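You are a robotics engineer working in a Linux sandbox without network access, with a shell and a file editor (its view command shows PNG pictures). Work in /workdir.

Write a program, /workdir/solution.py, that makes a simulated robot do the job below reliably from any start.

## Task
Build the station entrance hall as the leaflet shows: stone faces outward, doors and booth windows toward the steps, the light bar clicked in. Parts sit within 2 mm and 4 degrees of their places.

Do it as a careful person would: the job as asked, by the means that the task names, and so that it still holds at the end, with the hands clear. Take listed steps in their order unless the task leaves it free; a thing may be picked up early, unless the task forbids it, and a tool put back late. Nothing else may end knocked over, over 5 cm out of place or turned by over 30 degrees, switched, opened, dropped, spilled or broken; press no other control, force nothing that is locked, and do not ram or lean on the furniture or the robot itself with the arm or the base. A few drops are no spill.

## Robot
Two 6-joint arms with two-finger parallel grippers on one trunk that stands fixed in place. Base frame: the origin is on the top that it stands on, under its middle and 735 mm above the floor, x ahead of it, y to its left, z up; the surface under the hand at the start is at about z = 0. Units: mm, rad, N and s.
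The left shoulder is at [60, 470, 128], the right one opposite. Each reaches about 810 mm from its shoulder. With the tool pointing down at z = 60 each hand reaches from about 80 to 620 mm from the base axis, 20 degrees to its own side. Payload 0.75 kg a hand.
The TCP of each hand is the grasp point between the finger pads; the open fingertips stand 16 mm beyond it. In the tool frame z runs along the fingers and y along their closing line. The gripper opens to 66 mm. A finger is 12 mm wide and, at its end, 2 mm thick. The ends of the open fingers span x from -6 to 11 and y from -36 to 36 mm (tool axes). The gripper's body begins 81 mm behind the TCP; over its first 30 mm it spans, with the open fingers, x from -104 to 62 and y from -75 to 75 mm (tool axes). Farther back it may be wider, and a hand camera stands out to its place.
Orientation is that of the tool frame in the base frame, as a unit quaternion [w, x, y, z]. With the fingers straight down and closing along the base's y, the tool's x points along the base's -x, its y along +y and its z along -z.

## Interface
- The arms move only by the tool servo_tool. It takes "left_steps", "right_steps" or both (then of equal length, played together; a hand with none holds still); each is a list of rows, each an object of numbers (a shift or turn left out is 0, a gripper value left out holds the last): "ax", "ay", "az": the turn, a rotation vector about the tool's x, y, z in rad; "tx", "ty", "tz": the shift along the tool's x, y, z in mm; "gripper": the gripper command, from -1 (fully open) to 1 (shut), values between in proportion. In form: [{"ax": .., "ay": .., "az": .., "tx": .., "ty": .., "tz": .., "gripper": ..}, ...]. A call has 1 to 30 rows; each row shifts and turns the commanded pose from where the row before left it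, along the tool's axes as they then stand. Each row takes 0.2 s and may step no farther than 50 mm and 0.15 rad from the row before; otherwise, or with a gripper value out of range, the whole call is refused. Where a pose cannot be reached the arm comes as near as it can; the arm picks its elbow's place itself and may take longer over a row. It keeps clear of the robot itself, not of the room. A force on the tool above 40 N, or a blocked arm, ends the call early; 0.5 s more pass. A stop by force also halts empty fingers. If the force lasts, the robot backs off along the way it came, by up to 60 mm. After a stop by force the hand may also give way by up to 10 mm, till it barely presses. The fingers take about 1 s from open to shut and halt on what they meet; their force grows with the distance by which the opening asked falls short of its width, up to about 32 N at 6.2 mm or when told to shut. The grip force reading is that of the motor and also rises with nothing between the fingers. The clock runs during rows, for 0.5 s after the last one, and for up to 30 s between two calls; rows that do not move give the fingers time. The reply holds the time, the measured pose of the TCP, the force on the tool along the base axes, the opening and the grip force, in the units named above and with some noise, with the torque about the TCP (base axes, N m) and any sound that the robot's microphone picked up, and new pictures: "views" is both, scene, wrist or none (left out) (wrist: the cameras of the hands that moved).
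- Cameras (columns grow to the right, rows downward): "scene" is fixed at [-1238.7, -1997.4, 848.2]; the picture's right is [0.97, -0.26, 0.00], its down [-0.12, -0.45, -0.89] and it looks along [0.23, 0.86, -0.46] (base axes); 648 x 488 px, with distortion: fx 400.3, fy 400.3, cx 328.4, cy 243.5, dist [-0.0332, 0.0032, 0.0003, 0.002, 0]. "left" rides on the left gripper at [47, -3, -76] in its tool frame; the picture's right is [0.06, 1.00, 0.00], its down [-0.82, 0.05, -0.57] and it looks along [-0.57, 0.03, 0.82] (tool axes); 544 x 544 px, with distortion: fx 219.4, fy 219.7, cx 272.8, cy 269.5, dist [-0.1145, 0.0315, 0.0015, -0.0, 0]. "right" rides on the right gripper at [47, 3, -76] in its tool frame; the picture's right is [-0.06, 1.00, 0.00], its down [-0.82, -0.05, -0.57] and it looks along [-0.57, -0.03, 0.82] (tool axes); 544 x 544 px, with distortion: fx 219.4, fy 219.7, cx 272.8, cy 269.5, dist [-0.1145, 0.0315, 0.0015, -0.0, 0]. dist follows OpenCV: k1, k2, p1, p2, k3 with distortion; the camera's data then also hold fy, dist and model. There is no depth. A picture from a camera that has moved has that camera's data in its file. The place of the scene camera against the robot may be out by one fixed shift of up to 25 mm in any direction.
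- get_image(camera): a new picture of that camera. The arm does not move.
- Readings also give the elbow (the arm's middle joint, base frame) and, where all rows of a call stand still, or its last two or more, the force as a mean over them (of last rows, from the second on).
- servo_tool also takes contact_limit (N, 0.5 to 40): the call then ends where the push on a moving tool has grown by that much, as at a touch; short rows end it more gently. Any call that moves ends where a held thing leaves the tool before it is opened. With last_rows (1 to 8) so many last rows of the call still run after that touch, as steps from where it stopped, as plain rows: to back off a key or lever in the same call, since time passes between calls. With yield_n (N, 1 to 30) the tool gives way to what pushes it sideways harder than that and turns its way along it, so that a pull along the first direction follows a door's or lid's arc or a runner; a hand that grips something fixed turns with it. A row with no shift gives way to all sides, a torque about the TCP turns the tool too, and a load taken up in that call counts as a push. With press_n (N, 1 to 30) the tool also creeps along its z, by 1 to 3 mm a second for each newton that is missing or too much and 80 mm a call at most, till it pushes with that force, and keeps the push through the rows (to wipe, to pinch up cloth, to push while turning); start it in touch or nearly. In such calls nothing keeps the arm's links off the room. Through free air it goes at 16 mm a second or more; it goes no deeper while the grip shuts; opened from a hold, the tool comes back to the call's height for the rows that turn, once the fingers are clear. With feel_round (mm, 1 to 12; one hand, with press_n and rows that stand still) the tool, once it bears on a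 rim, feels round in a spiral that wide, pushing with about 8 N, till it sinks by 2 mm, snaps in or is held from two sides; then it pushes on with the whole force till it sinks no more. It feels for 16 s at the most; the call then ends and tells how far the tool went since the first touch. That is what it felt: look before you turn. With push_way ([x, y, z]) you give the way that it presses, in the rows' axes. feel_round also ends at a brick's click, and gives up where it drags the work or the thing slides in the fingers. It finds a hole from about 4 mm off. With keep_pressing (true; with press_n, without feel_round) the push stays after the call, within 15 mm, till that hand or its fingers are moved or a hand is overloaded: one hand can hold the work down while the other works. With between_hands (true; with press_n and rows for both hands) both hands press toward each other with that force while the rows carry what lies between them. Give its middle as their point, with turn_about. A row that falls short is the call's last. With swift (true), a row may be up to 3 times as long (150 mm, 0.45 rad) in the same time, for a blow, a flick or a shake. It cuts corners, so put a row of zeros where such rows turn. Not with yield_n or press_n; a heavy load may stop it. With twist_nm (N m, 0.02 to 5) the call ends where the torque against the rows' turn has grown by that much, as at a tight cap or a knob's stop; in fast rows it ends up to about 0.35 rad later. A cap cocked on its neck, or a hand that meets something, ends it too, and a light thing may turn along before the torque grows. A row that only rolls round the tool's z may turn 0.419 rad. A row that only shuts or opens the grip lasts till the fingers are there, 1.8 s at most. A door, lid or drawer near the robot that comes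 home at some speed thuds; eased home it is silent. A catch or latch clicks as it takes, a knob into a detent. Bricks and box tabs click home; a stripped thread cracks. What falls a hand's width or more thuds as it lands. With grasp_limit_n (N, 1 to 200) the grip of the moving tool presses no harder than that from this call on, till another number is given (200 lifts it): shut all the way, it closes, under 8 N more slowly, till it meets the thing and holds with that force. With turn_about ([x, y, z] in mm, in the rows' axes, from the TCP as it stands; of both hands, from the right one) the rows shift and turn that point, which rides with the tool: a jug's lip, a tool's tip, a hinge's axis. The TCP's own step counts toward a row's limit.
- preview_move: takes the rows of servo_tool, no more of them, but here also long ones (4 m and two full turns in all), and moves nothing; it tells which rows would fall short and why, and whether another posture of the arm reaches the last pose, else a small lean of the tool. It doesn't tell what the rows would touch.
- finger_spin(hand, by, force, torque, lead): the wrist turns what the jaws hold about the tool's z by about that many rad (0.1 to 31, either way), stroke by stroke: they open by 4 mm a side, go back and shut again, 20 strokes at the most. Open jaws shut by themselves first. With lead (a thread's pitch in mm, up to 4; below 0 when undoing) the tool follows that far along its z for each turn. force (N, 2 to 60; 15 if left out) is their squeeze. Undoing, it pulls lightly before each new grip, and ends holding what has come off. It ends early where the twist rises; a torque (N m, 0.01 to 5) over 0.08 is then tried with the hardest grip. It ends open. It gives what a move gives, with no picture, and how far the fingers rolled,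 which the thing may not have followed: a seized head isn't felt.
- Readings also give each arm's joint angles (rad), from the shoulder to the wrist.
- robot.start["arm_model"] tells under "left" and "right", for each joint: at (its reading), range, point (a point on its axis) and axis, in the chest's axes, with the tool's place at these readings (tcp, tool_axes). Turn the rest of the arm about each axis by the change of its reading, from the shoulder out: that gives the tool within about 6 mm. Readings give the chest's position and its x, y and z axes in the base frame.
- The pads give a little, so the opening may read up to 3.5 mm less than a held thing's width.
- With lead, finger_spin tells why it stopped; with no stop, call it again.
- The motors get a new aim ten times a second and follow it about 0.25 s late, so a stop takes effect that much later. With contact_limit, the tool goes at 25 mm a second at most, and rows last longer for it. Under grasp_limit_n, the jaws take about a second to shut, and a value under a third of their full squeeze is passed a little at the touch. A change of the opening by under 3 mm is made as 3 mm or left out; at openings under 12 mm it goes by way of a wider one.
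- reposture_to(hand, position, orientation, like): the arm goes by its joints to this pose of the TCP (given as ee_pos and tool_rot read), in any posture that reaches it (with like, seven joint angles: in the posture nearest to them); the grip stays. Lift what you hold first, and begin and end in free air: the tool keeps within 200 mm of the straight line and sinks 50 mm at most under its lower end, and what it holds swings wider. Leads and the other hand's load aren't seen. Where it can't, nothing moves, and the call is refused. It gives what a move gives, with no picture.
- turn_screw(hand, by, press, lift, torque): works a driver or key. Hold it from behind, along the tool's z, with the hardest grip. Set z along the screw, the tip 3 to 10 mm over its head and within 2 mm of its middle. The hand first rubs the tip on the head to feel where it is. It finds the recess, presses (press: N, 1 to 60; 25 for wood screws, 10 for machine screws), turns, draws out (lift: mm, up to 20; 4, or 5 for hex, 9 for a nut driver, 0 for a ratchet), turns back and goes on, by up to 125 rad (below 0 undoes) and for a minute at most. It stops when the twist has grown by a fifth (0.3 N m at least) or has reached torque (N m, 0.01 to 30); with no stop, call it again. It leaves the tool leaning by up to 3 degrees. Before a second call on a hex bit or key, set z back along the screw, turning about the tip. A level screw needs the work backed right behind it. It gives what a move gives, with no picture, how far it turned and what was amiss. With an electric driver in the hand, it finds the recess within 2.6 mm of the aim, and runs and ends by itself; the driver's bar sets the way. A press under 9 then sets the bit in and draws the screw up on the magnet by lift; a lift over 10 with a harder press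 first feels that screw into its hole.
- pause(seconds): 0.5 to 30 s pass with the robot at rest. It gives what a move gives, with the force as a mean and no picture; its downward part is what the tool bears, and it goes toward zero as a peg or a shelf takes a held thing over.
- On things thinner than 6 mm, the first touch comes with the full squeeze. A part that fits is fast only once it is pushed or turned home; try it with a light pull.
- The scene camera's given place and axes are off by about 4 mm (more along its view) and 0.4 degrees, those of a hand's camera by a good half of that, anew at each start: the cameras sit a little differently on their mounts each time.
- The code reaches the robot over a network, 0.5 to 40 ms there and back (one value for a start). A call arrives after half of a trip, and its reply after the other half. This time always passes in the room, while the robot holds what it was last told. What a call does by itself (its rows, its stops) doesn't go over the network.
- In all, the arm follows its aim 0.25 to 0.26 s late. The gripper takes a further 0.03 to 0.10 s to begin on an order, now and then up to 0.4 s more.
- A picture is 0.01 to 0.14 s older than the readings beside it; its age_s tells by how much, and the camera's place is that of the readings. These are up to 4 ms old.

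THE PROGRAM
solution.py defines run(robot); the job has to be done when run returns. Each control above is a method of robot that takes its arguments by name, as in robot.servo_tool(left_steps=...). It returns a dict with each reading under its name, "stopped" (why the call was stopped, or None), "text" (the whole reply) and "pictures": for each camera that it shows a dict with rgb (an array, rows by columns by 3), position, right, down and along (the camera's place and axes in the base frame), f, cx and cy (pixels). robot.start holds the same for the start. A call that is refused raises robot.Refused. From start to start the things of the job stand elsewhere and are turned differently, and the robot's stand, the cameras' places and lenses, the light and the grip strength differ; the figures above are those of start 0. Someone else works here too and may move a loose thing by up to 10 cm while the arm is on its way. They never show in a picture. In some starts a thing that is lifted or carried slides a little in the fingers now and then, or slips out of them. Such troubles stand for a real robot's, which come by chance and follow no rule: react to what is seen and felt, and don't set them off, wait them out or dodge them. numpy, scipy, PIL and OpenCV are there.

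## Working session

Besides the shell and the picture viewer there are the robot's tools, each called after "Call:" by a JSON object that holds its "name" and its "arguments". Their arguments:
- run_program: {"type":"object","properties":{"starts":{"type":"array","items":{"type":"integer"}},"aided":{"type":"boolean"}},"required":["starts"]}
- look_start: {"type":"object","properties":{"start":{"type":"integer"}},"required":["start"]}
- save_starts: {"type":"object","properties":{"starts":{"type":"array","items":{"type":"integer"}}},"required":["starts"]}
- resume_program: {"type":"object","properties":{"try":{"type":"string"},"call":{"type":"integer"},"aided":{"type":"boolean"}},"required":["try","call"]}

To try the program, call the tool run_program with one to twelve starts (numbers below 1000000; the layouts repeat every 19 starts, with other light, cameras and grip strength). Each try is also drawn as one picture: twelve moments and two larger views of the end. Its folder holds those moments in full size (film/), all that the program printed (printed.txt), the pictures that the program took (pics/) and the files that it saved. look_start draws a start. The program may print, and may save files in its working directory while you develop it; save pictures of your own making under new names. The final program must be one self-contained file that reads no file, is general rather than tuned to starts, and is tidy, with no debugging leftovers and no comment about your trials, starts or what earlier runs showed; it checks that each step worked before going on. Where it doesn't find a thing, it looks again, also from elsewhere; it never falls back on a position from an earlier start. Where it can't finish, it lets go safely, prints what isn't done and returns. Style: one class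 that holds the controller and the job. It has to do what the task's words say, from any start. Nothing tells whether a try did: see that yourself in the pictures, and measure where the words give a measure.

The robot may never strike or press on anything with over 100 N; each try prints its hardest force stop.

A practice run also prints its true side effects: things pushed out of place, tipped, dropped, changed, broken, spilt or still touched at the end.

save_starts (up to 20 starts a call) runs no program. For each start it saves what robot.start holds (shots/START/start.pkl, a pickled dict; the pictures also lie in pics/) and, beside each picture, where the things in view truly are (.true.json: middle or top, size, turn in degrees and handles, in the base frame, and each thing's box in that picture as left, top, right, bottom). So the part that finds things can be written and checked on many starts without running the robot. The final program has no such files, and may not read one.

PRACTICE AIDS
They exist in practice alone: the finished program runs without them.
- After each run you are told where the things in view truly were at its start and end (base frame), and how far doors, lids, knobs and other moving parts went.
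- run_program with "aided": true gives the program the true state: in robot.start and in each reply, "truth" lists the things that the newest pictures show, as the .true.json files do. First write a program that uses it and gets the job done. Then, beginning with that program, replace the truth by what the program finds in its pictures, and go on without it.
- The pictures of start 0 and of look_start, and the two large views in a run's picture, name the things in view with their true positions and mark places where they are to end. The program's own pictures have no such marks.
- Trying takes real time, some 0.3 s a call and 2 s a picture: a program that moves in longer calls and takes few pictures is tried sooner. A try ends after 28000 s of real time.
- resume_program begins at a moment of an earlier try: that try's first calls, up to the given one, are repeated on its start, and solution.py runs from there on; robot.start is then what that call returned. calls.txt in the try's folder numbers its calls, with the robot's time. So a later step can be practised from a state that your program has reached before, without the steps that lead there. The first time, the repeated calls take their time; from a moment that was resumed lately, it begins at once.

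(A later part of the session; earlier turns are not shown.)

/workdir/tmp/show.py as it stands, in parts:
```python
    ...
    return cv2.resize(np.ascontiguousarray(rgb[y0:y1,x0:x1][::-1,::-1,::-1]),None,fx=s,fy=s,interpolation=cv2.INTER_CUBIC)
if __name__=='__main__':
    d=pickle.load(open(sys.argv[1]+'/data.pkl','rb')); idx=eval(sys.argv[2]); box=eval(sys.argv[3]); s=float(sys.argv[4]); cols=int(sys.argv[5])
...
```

View /workdir/tmp/m1.png

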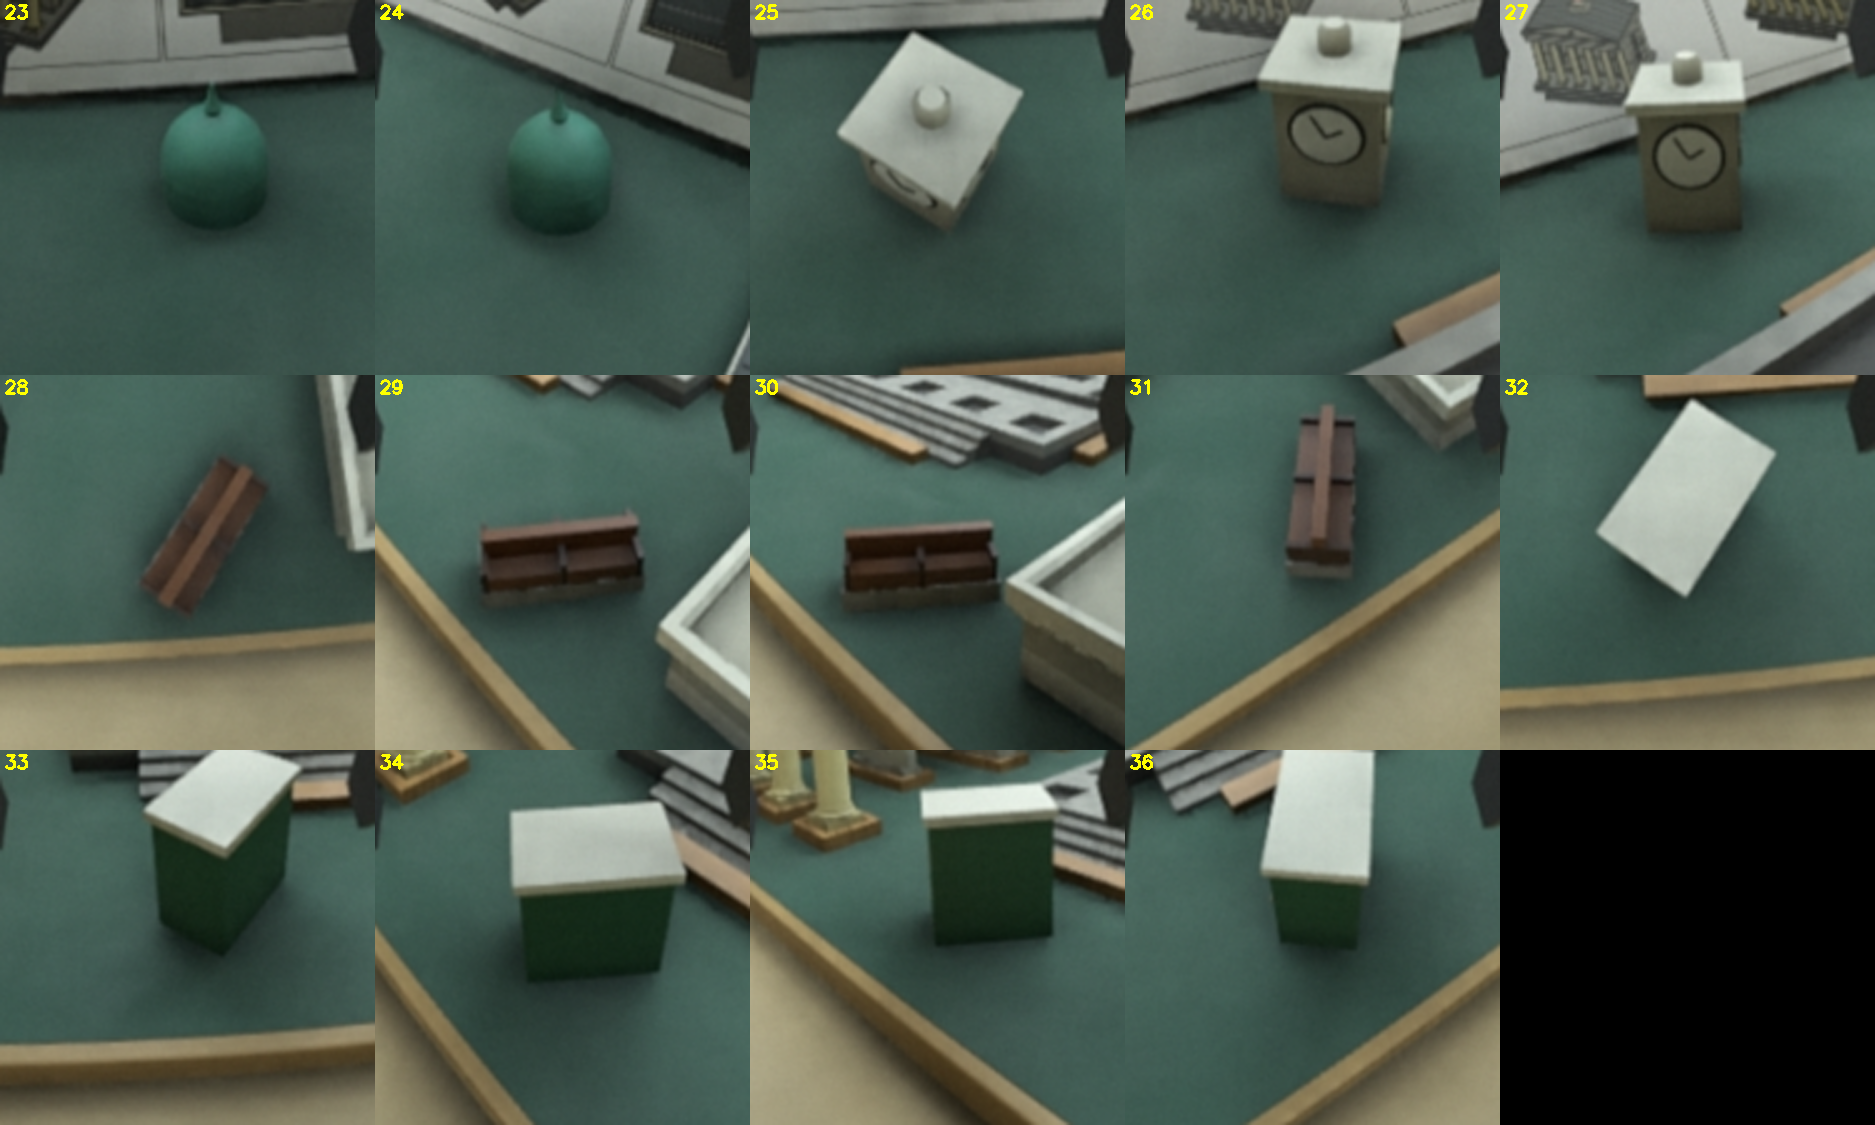

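View /workdir/tmp/m.png

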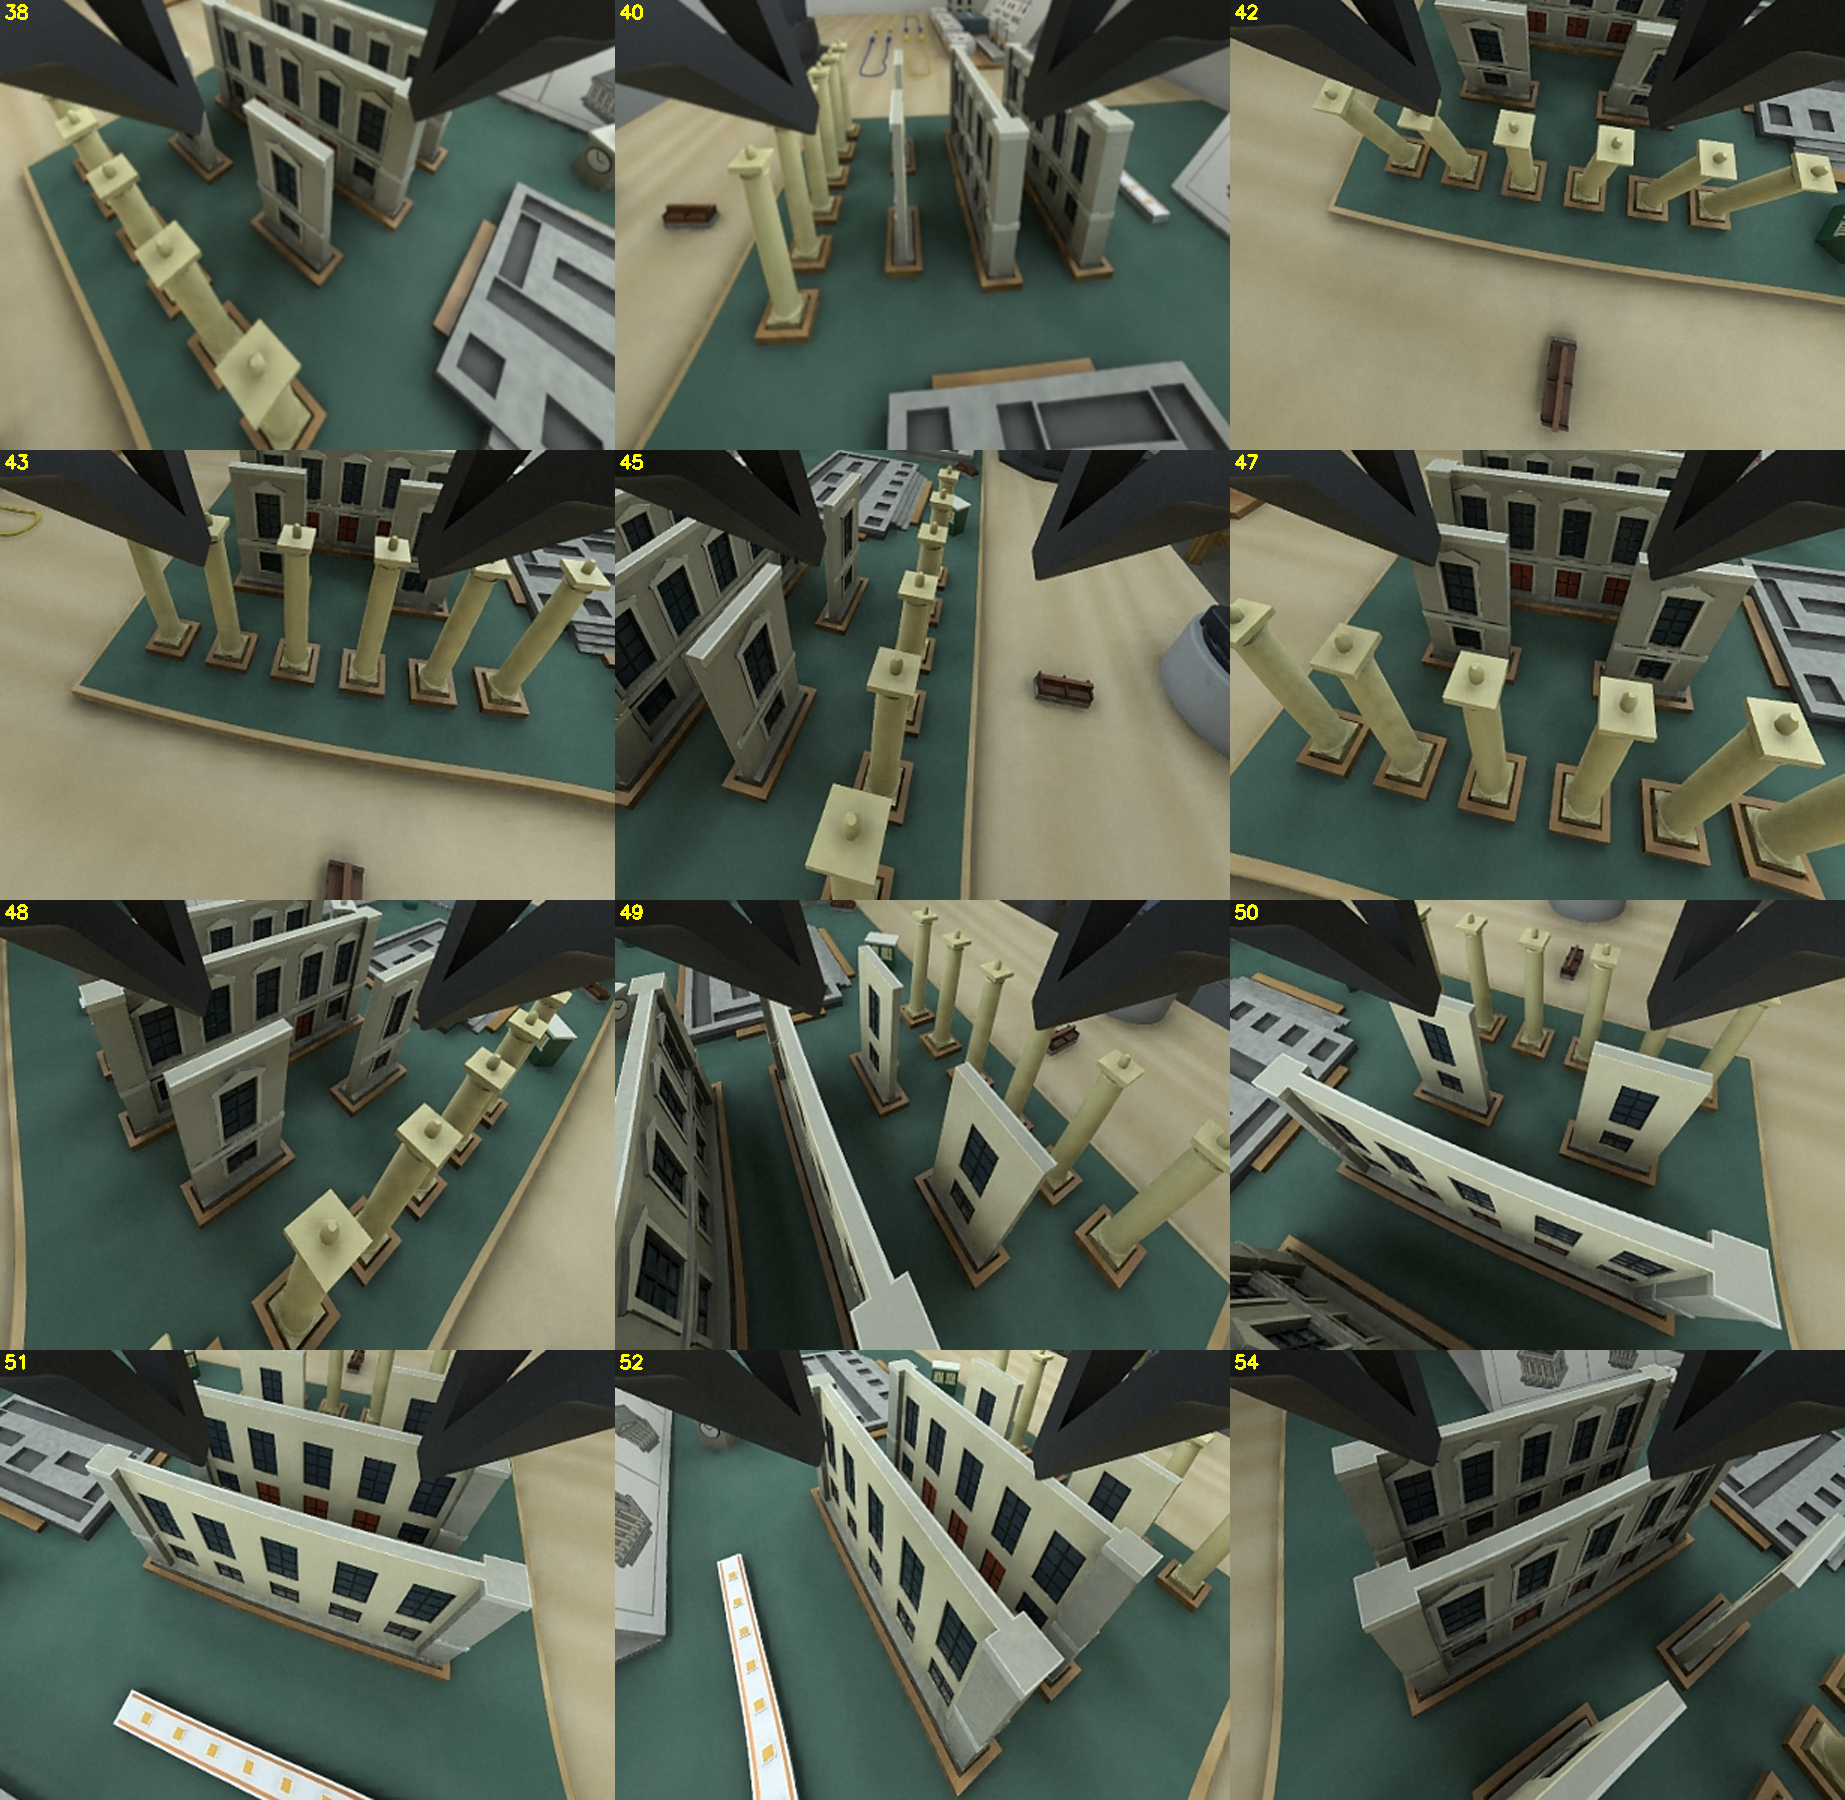

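```bash
cd /workdir
cat > dev/geo.py <<'E'
import numpy as np, cv2, pickle
from scipy.spatial.transform import Rotation as Rot
np.set_printoptions(precision=2,suppress=True,linewidth=170)
def rv(v): return Rot.from_rotvec(v).as_matrix()
def T_(p=(0,0,0),R=None):
    T=np.eye(4); T[:3,3]=p
    if R is not None: T[:3,:3]=R
    return T
def inv(T): return T_(-T[:3,:3].T@T[:3,3],T[:3,:3].T)
def ap(T,P): return np.asarray(P)@T[:3,:3].T+T[:3,3]
def ex6(x): return T_(x[:3],rv(x[3:]))
def lg6(T): return np.r_[T[:3,3],Rot.from_matrix(T[:3,:3]).as_rotvec()]
def deg6(T): x=lg6(T); return np.r_[x[:3],np.degrees(x[3:])]
def camT(p):
    R=np.array([p['right'],p['down'],p['along']]).T; u,_,v=np.linalg.svd(R)
    return T_(p['position'],u@v)
K0=np.array([219.4,219.7,272.8,269.5,-0.1145,0.0315,0.0015,0.0])
def proj(Pc,K=K0):
    z=np.maximum(Pc[...,2],1e-3); x=Pc[...,0]/z; y=Pc[...,1]/z; r=np.minimum(x*x+y*y,9); g=1+r*(K[4]+K[5]*r)
    return np.stack([K[0]*(x*g+2*K[6]*x*y+K[7]*(r+2*x*x))+K[2],K[1]*(y*g+K[6]*(r+2*y*y)+2*K[7]*x*y)+K[3]],-1)
def unproj(uv,K=K0):
    uv=np.asarray(uv,float); d=(uv-K[2:4])/K[:2]; x=d.copy()
    for _ in range(25):
        e=(proj(np.concatenate([x,np.ones_like(x[...,:1])],-1),K)-uv)/K[:2]; x-=e*0.9
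    return np.concatenate([x,np.ones_like(x[...,:1])],-1)
def ortho(rgb,Tc,o,ax,ay,w,h,s):
    """image of plane o+ax*i+ay*j, s px/mm"""
    j,i=np.mgrid[0:int(h*s),0:int(w*s)]
    P=np.array(o,float)+i[...,None]/s*np.array(ax,float)+j[...,None]/s*np.array(ay,float)
    Pc=ap(inv(Tc),P); uv=proj(Pc).astype(np.float32); uv[Pc[...,2]<5]=-100
    return cv2.remap(np.ascontiguousarray(rgb[...,::-1]),uv[...,0],uv[...,1],cv2.INTER_CUBIC)
def load(run): return pickle.load(open(f'/workdir/runs/{run}/data.pkl','rb'))
E
cat > tmp/ba.py <<'E'
import sys; sys.path[:0]=['dev','tmp']
from geo import *
from scipy.optimize import least_squares
from scipy.sparse import lil_matrix
run=sys.argv[1]; d=load(run); P=d['pics'][:int(sys.argv[2])]
# finger mask from median darkness
masks={}
for h in('left','right'):
    L=[p['rgb'].max(2) for p in P if p['hand']==h]
    if not L: continue
    m=np.percentile(L,80,axis=0)<85; m[300:]|=np.percentile(L,50,axis=0)[300:]<110
    masks[h]=255-cv2.dilate(m.astype(np.uint8)*255,np.ones((9,9)))
sift=cv2.SIFT_create(contrastThreshold=0.012)
F=[]
for p in P:
    g=cv2.cvtColor(p['rgb'],cv2.COLOR_RGB2GRAY); k,de=sift.detectAndCompute(g,masks[p['hand']])
    de=np.sqrt(de/de.sum(1,keepdims=True)); uv=np.array([x.pt for x in k])-0.25
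    F.append((uv,de.astype(np.float32),unproj(uv)))
T0=[camT(p) for p in P]
par={}
def find(a):
    while par.setdefault(a,a)!=a: a=par[a]
    return a
for i in range(len(P)):
  for j in range(i):
    m=cv2.BFMatcher().knnMatch(F[i][1],F[j][1],2); m=np.array([(a.queryIdx,a.trainIdx) for a,b in m if a.distance<0.75*b.distance])
    if len(m)<12: continue
    a=F[i][2][m[:,0]]; b=F[j][2][m[:,1]]
    ra=a@T0[i][:3,:3].T; rb=b@T0[j][:3,:3].T; ra/=np.linalg.norm(ra,axis=1)[:,None]; rb/=np.linalg.norm(rb,axis=1)[:,None]
    t=T0[j][:3,3]-T0[i][:3,3]; t/=np.linalg.norm(t); ok=np.abs(np.cross(ra,rb)@t)<0.09
    m=m[ok];a=a[ok];b=b[ok]
    if len(m)<12: continue
    E,inl=cv2.findEssentialMat(a[:,:2],b[:,:2],np.eye(3),cv2.RANSAC,0.999,0.004)
    if inl is None or inl.sum()<11: continue
    for x,y in m[inl[:,0]>0]: par[find((i,x))]=find((j,y))
tr={}
for a in list(par): tr.setdefault(find(a),[]).append(a)
X=[];O=[]
for t in tr.values():
    if len({i for i,_ in t})<len(t): continue
    A=np.zeros((3,3));b=np.zeros(3);rs=[]
    for i,k in t:
        r=T0[i][:3,:3]@F[i][2][k]; r/=np.linalg.norm(r); M=np.eye(3)-np.outer(r,r); A+=M;b+=M@T0[i][:3,3];rs.append(r)
    if np.linalg.eigvalsh(A)[0]<0.01: continue
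    x=np.linalg.solve(A,b)
    if not(-40<x[2]<300): continue
    if max(np.linalg.norm(proj(ap(inv(T0[i]),x))-F[i][0][k]) for i,k in t)>25: continue
    O+=[(i,len(X),*F[i][0][k]) for i,k in t]; X.append(x)
X=np.array(X);O=np.array(O);ci=O[:,0].astype(int);pi=O[:,1].astype(int);uv=O[:,2:]
print(len(X),len(O),np.bincount(ci))
pickle.dump((X,ci,pi,uv),open(f'tmp/tracks_{run}.pkl','wb'))
E
time python3 tmp/ba.py 005_start0 57; time python3 tmp/ba.py 004_start6 27
```

```text
2370 6952 [344 408 311 241 131 258 271 224 150 185 227  43  48  82 117  64 178 202  33 102  65  93  97 235 228 110 243 172  31 199  86  57 110 297  85  43 164 198 115 107 111  36
  30  60  26  13  61  84  22  21  12   4  12   8  30  29  39]
2869 12303 [512 587 669 569 473 603 556 490 434 505 491 714 388 365 340 239 321 274 421 421 451 413 434 410 379 447 397]
real	0m12.497s
user	0m19.162s
sys	0m0.379s

real	0m7.110s
user	0m11.226s
sys	0m0.156s
```

```bash
cd /workdir && cat > tmp/ba2.py <<'E'
import sys; sys.path[:0]=['dev','tmp']
from geo import *
import scipy.sparse as sp, scipy.sparse.linalg as sl
run=sys.argv[1]; d=load(run); X,ci,pi,uv=pickle.load(open(f'tmp/tracks_{run}.pkl','rb')); P=d['pics'][:ci.max()+1]
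T0=np.array([camT(p) for p in P]); n=len(P); C=np.zeros((n,6)); fixK=len(sys.argv)<3
K=np.array([K0,K0]); hi=np.array([p['hand']=='left' for p in P]).astype(int)
def res(C,X,K):
    R=T0[:,:3,:3]@Rot.from_rotvec(C[:,3:]).as_matrix(); t=T0[:,:3,3]+C[:,:3]
    Pc=np.einsum('nji,nj->ni',R[ci],X[pi]-t[ci])
    return np.where(hi[ci,None]==0,proj(Pc,K[0]),proj(Pc,K[1]))-uv
W=np.tile([1/5]*3+[1/0.06]*3,n)*0.3
for it in range(40):
    r=res(C,X,K); e=np.linalg.norm(r,axis=1); s=max(0.4,8*0.75**it); w=1/np.sqrt(1+(e/s)**2)
    if it>20: w*=e<3
    rows=[];cols=[];vals=[];N=len(r); ar=np.arange(N)
    def add(J,c):
        for a in(0,1): rows.append(ar*2+a);cols.append(c);vals.append(J[:,a]*w)
    for k in range(6):
        D=np.zeros(6);D[k]=1e-5; add((res(C+D,X,K)-r)/1e-5,ci*6+k)
    for k in range(3):
        D=np.zeros(3);D[k]=1e-4; add((res(C,X+D,K)-r)/1e-4,n*6+16+pi*3+k)
    for k in range(8):
        D=np.zeros(8);D[k]=1e-5; add((res(C,X,K+D)-r)/1e-5,n*6+hi[ci]*8+k)
    J=sp.csr_matrix((np.concatenate(vals),(np.concatenate(rows),np.concatenate(cols))),shape=(2*N,n*6+16+X.size))
    WK=np.tile([.1,.1,.1,.1,10,10,100,100],2)*(1e5 if fixK or it<20 else 1)
    pw=np.r_[W**2,WK**2,np.full(X.size,1e-5)]; x0=np.r_[C.ravel(),(K-K0).ravel(),np.zeros(X.size)]
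    H=(J.T@J+sp.diags(pw)).tocsc(); g=J.T@(r*w[:,None]).ravel()+pw*x0
    m=n*6+16; B=H[:m,m:]; Dd=H[m:,m:].tobsr((3,3)); Di=sp.bsr_matrix((np.linalg.inv(Dd.data),Dd.indices,Dd.indptr),shape=Dd.shape)
    S=(H[:m,:m]-B@Di@B.T).toarray(); dc=np.linalg.solve(S,-(g[:m]-B@(Di@g[m:]))); dx=-Di@(g[m:]+B.T@dc)
    C+=dc[:n*6].reshape(n,6); K+=dc[n*6:].reshape(2,8); X+=dx.reshape(-1,3)
print('median',np.median(e),(e<1).mean()); np.set_printoptions(precision=4); print(K); np.set_printoptions(precision=1)
Tc=np.array([T_(T0[i,:3,3]+C[i,:3],T0[i,:3,:3]@rv(C[i,3:])) for i in range(n)])
pickle.dump((Tc,X),open(f'tmp/ba_{run}.pkl','wb'))
if fixK:
  for i in range(0,n,2):
    Tt=T_(*P[i]['tcp']); E=Tc[i]@inv(T0[i])@Tt
    print(i,P[i]['hand'][0],((ci==i)&(e<1)).sum(),'tcp',Tt[:3,3],'d',E[:3,3]-Tt[:3,3],'rot world',np.degrees(Rot.from_matrix(E[:3,:3]@Tt[:3,:3].T).as_rotvec()),'tool',deg6(inv(Tt)@E)[3:])
E
python3 tmp/ba2.py 005_start0 K; python3 tmp/ba2.py 005_start0;python3 tmp/ba2.py 004_start6 K; python3 tmp/ba2.py 004_start6
```

```text
median 0.16412126067631752 0.9267836593785961
[[219.0123 219.2838 272.5018 268.5487  -0.1141   0.031    0.0011   0.0002]
 [221.0207 222.5664 268.2946 269.6354  -0.1173   0.0377   0.0026  -0.0037]]
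median 0.16587460725756797 0.9257767548906789
[[219.4    219.7    272.8    269.5     -0.1145   0.0315   0.0015   0.    ]
 [219.4    219.7    272.8    269.5     -0.1145   0.0315   0.0015  -0.    ]]
0 r 322 tcp [ 372.5 -208.8  150.5] d [ 1.8  0.4 -0.1] rot world [ 0.9 -2.4 -0.5] tool [-0.9 -2.4  0.3]
2 r 288 tcp [ 317.8 -238.7  149.1] d [2.3 0.4 3.6] rot world [ 1.4 -2.3 -0.4] tool [ 1.  -2.6  0.1]
4 r 116 tcp [ 359.2 -215.4  150.1] d [ 4.7  1.4 -0. ] rot world [ 1.  -1.5 -0.7] tool [1.7 0.8 0.4]
6 r 250 tcp [ 336.4 -193.3  147.4] d [0.2 3.2 0.8] rot world [ 1.5 -1.9  0.2] tool [-2.4 -0.1  0.2]
8 r 138 tcp [ 307.2 -433.5  108.1] d [ 4.3 -0.5  0.4] rot world [-0.3 -2.7 -0.4] tool [ 0.3 -2.7  0.4]
10 r 209 tcp [ 263.3 -444.6  109.8] d [ 5.  -4.5  1.2] rot world [-1.  -2.5 -1. ] tool [ 2.7 -0.8  0.1]
12 r 41 tcp [ 273.7 -419.9  110.7] d [ 1.   4.2 -3. ] rot world [ 0.  -3.7  1.1] tool [-3.8  0.6  0.2]
14 r 104 tcp [ 330.3 -436.6   93.2] d [ 3.1 -1.2 -2.6] rot world [-0.5 -2.8 -0.2] tool [ 0.2 -2.8  0.4]
16 r 169 tcp [ 401.3 -451.1  113. ] d [0.8 1.3 6.1] rot world [ 0.1 -2.6 -0. ] tool [-0.  -2.6  0.1]
18 r 30 tcp [ 429.4 -472.   114.7] d [ 3.  -3.9 -3.3] rot world [-1.  -1.7 -1.3] tool [2.1 1.  0.2]
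20 r 63 tcp [ 424.8 -438.4  118.4] d [1.7 3.8 0.3] rot world [-0.1 -2.2  0.5] tool [-2.3 -0.2  0.3]
22 r 94 tcp [ 477.9 -311.6   64.3] d [ 0.6 -0.   2.4] rot world [ 0.3 -2.4 -0.4] tool [-0.3 -2.4  0.5]
24 r 216 tcp [ 464.3 -318.6   61.7] d [ 1.2 -4.7  4.4] rot world [-0.3 -2.4 -1. ] tool [ 2.1 -1.7 -0. ]
26 r 231 tcp [ 451.1 -147.4   70. ] d [-3.7  4.1  2.6] rot world [ 1.6 -1.2  0.9] tool [-2.1 -0.6  0.2]
28 r 28 tcp [ 243.7 -311.1   63.5] d [ 4.8  0.1 -0.5] rot world [ 0.6 -2.7 -0.2] tool [-0.6 -2.7  0. ]
30 r 73 tcp [ 202.8 -332.6   63.4] d [ 5.7 -1.7  6.5] rot world [ 1.1 -2.4 -0.9] tool [ 1.5 -2.4 -0. ]
32 r 98 tcp [ 245.2 -158.7   66.2] d [2.  1.3 1.1] rot world [ 1.5 -2.  -0.4] tool [-1.6 -2.   0.2]
34 r 81 tcp [ 226.8 -159.1   65.4] d [-0.6  2.5  5.3] rot world [ 2.3 -1.1  0.3] tool [-0.7 -2.4  0. ]
36 r 152 tcp [ 229.7 -155.5   66.6] d [-0.5  3.8  0.9] rot world [ 2.  -1.3  0.3] tool [-2.4 -0.2  0.1]
38 r 103 tcp [289.  -45.8 147.3] d [-1.   1.   3.3] rot world [ 2.2 -1.4  0.1] tool [-0.5 -2.5  0.2]
40 r 101 tcp [ 304.8 -101.4  150.9] d [ 4.7 -3.8  1.8] rot world [ 0.9 -1.9 -1.4] tool [ 2.3 -0.9 -0.1]
42 l 29 tcp [237.1  38.2 151.9] d [ 3.6 -0.6 -0.9] rot world [-0.7  3.7  6.2] tool [ 0.7  3.7 -6.3]
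44 l 21 tcp [205.9  56.5 146.9] d [ 8.1 -0.4 -5.6] rot world [-1.2  4.4  7.4] tool [ 0.3  2.7 -8.2]
46 l 58 tcp [300.9  36.1 152.6] d [ 3.9 -0.  -1.2] rot world [-1.2  3.7  5.8] tool [ 1.3  3.6 -5.8]
48 l 20 tcp [276.1  60.7 145.7] d [10.1  5.6 -8.9] rot world [-1.6  4.1  6.1] tool [ 1.3  1.4 -7.3]
50 l 12 tcp [309.4  40.  152.6] d [ 12.3 -21.7 -10.9] rot world [-4.1 -1.1  8.6] tool [-5.7  0.3 -7.7]
52 l 11 tcp [404.8  61.4 141.6] d [ 1.4  0.2 -2.5] rot world [-0.9  1.1  4. ] tool [-1.1 -1.5 -3.8]
54 l 20 tcp [358.1  57.8 143.9] d [-20.6  35.7  -2.9] rot world [-1.5  4.4  2.4] tool [ 3.   2.4 -3.6]
56 l 34 tcp [348.   33.5 144.6] d [-5.9 -1.1 -0.9] rot world [-1.4  4.1  7.5] tool [-1.1  4.2 -7.5]
median 0.15710236513022066 0.9560269852881411
[[219.4007 219.688  272.6418 269.2201  -0.1147   0.0316   0.0018   0.0003]
 [219.4    219.7    272.8    269.5     -0.1145   0.0315   0.0015   0.    ]]
median 0.1581011077087756 0.9562708282532716
[[219.4    219.7    272.8    269.5     -0.1145   0.0315   0.0015   0.    ]
 [219.4    219.7    272.8    269.5     -0.1145   0.0315   0.0015   0.    ]]
0 r 494 tcp [ 526.5 -321.1  201.8] d [ 0.7 -1.7 -1. ] rot world [-0.7 -0.5 -0.7] tool [ 0.9 -0.6  0.4]
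2 r 647 tcp [ 526.6 -171.1  203.2] d [ 3.4 -3.1 -0.7] rot world [ 0.3 -0.9 -1.1] tool [ 0.1 -0.9  1.1]
4 r 461 tcp [ 490.5 -107.9  121. ] d [1.  0.1 1.1] rot world [ 0.3 -0.5 -0.5] tool [-0.1 -0.5  0.6]
6 r 542 tcp [ 492.5 -254.9  129.1] d [ 2.2  3.5 -0.1] rot world [ 0.  -0.7  0. ] tool [-0.1 -0.7 -0. ]
8 r 422 tcp [ 456.5 -330.6   79.7] d [1.  1.5 1.5] rot world [-0.1 -0.3  0.6] tool [-0.1 -0.3 -0.6]
10 r 469 tcp [ 338.  -233.9  169.3] d [ 3.8 -5.4 -3. ] rot world [-1.3 -1.5 -1. ] tool [ 0.9 -1.5  1.4]
12 r 372 tcp [ 338.5 -231.9  168.5] d [ 3.1  0.4 -0.6] rot world [-0.3 -1.6 -1.4] tool [ 1.  -0.6  1.8]
14 r 314 tcp [ 338.4 -231.7  169. ] d [0.8 3.9 1.7] rot world [ 0.6 -1.2 -0.7] tool [1.  0.  1.1]
16 r 301 tcp [ 340.4 -228.7  166.6] d [-0.4 -4.8 -2.9] rot world [-1.2 -0.6 -0.2] tool [ 0.1 -1.3  0.2]
18 r 402 tcp [ 333.3 -264.    67.9] d [0.6 0.5 3.1] rot world [-0.  -0.6  0.1] tool [ 0.  -0.6 -0.1]
20 r 430 tcp [ 327.3 -172.4   63. ] d [-1.1 -0.8  2.5] rot world [ 0.6 -0.8  0. ] tool [-0.6 -0.8 -0. ]
22 r 414 tcp [ 375.6 -212.1   62.9] d [-0.5 -3.1  0.3] rot world [ 0.1 -0.8 -0.1] tool [-0.1 -0.8  0.1]
24 r 357 tcp [ 411.3 -268.8   57.6] d [-1.1  2.2 -1.7] rot world [-0.5 -0.7  0.1] tool [ 0.5 -0.7 -0.1]
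26 r 371 tcp [ 408.2 -174.5   63.1] d [-1.3 -2.1 -0.8] rot world [ 0.  -0.8 -0.3] tool [-0.  -0.8  0.3]
```

```bash
cd /workdir && cat > tmp/or1.py <<'E'
import sys; sys.path[:0]=['dev','tmp']
from geo import *
run='005_start0'; d=load(run); Tc,X=pickle.load(open(f'tmp/ba_{run}.pkl','rb'))
m=(abs(X[:,0]-350)<55)&(abs(X[:,1]+200)<80)&(abs(X[:,2]-20)<12)
Y=X[m]; 
for _ in range(10):
    c=np.linalg.lstsq(np.c_[Y[:,:2]-[350,-200],np.ones(len(Y))],Y[:,2],rcond=None)[0]
    e=X[m][:,2]-np.c_[X[m][:,:2]-[350,-200],np.ones(m.sum())]@c; Y=X[m][abs(e)<max(0.7,np.percentile(abs(e),50))]
print(c,len(Y),m.sum(),np.histogram(e,np.arange(-12,4))[0])
m2=(abs(X[:,0]-330)<170)&(abs(X[:,1]+250)<200)&(abs(X[:,2]-9)<5); print(np.median(X[m2,2]))
s=7; ims=[]
o=np.array([420,-90,0.]); o[2]=c@[70,110,1]
ims=[ortho(d['pics'][i]['rgb'],Tc[i],o,[0,-1,-c[1]],[-1,0,-c[0]],220,180,s) for i in (0,1,2,5,6,7)]
im=np.median(ims,0).astype(np.uint8)
for y in range(0,220,10):
    cv2.line(im,(y*s,0),(y*s,10),(0,0,255)); cv2.putText(im,str(-90-y),(y*s-15,25),0,0.4,(0,255,255))
for x in range(0,180,10):
    cv2.line(im,(0,x*s),(10,x*s),(0,0,255)); cv2.putText(im,str(420-x),(12,x*s+4),0,0.4,(0,255,255))
cv2.imwrite('tmp/m.png',im)
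E
python3 tmp/or1.py
```

```text
[-0.   -0.   21.84] 184 314 [  1   0   0   0   0   0   1   2   2  11  32 112 107  33   8]
11.86231968079585
```

View /workdir/tmp/m.png

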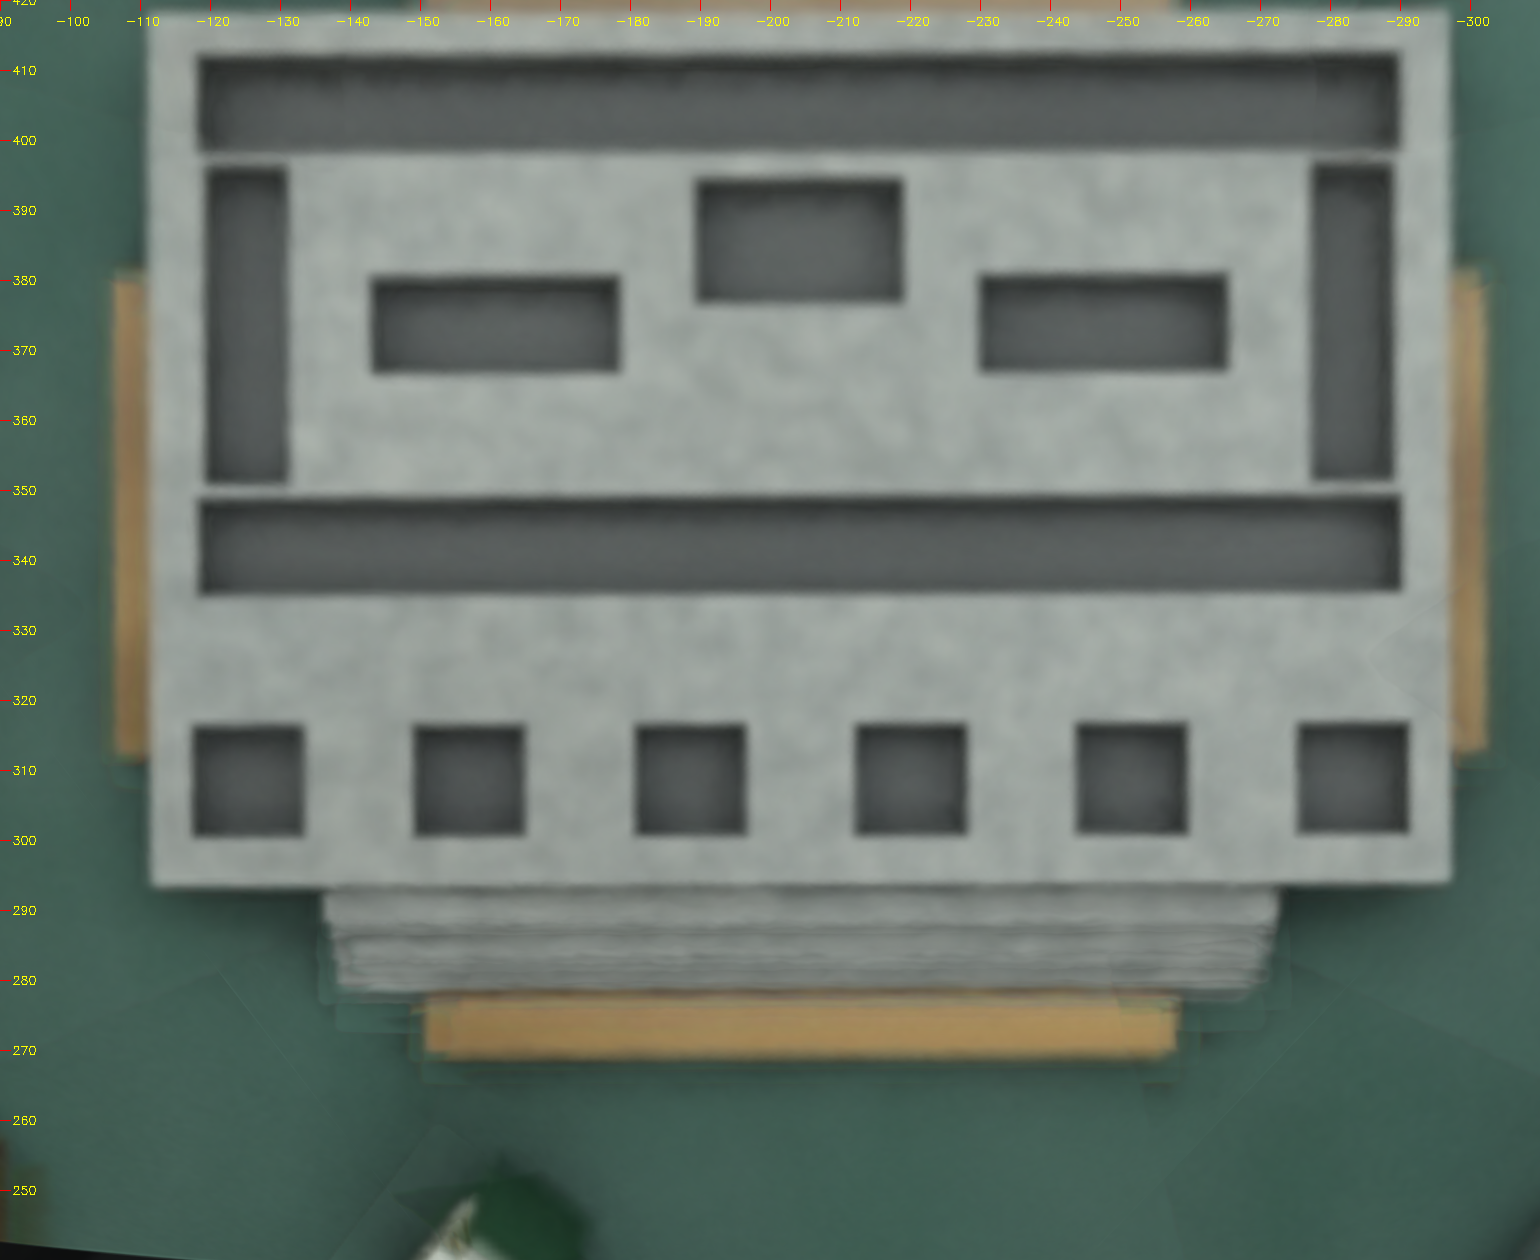

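```bash
cd /workdir && cat > tmp/or2.py <<'E'
import sys; sys.path[:0]=['dev','tmp']
from geo import *
run='005_start0'; d=load(run); Tc,X=pickle.load(open(f'tmp/ba_{run}.pkl','rb'))
def best(o,w,h,idx,zs):
    for z in zs:
        ims=np.array([ortho(d['pics'][i]['rgb'],Tc[i],[o[0],o[1],z],[0,-1,0],[-1,0,0],w,h,3).mean(2) for i in idx])
        ims=np.array([cv2.Laplacian(cv2.GaussianBlur(i,(0,0),2),-1) for i in ims])
        print(z,round(float((np.mean(ims,0)**2).sum()/(ims**2).mean(0).sum()),3),end='; ')
    print()
def top(o,w,h,idx,z,s):
    im=np.median([ortho(d['pics'][i]['rgb'],Tc[i],[o[0],o[1],z],[0,-1,0],[-1,0,0],w,h,s) for i in idx],0).astype(np.uint8)
    for y in range(0,w,10):
        cv2.line(im,(y*s,0),(y*s,10),(0,0,255)); cv2.putText(im,str(o[1]-y),(y*s-15,25),0,0.4,(0,255,255))
    for x in range(0,h,10):
        cv2.line(im,(0,x*s),(10,x*s),(0,0,255)); cv2.putText(im,str(o[0]-x),(12,x*s+4),0,0.4,(0,255,255))
    return im
if __name__=='__main__':
  best((350,-330),210,150,[8,9,10,11,12,13,14],np.arange(26,36.))
  cv2.imwrite('tmp/m.png',top((360,-330),210,160,[8,9,10,11,12,13,14],30.5,7))
E
python3 tmp/or2.py
```

```text
26.0 0.279; 27.0 0.348; 28.0 0.363; 29.0 0.339; 30.0 0.323; 31.0 0.33; 32.0 0.332; 33.0 0.303; 34.0 0.258; 35.0 0.215; 
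```

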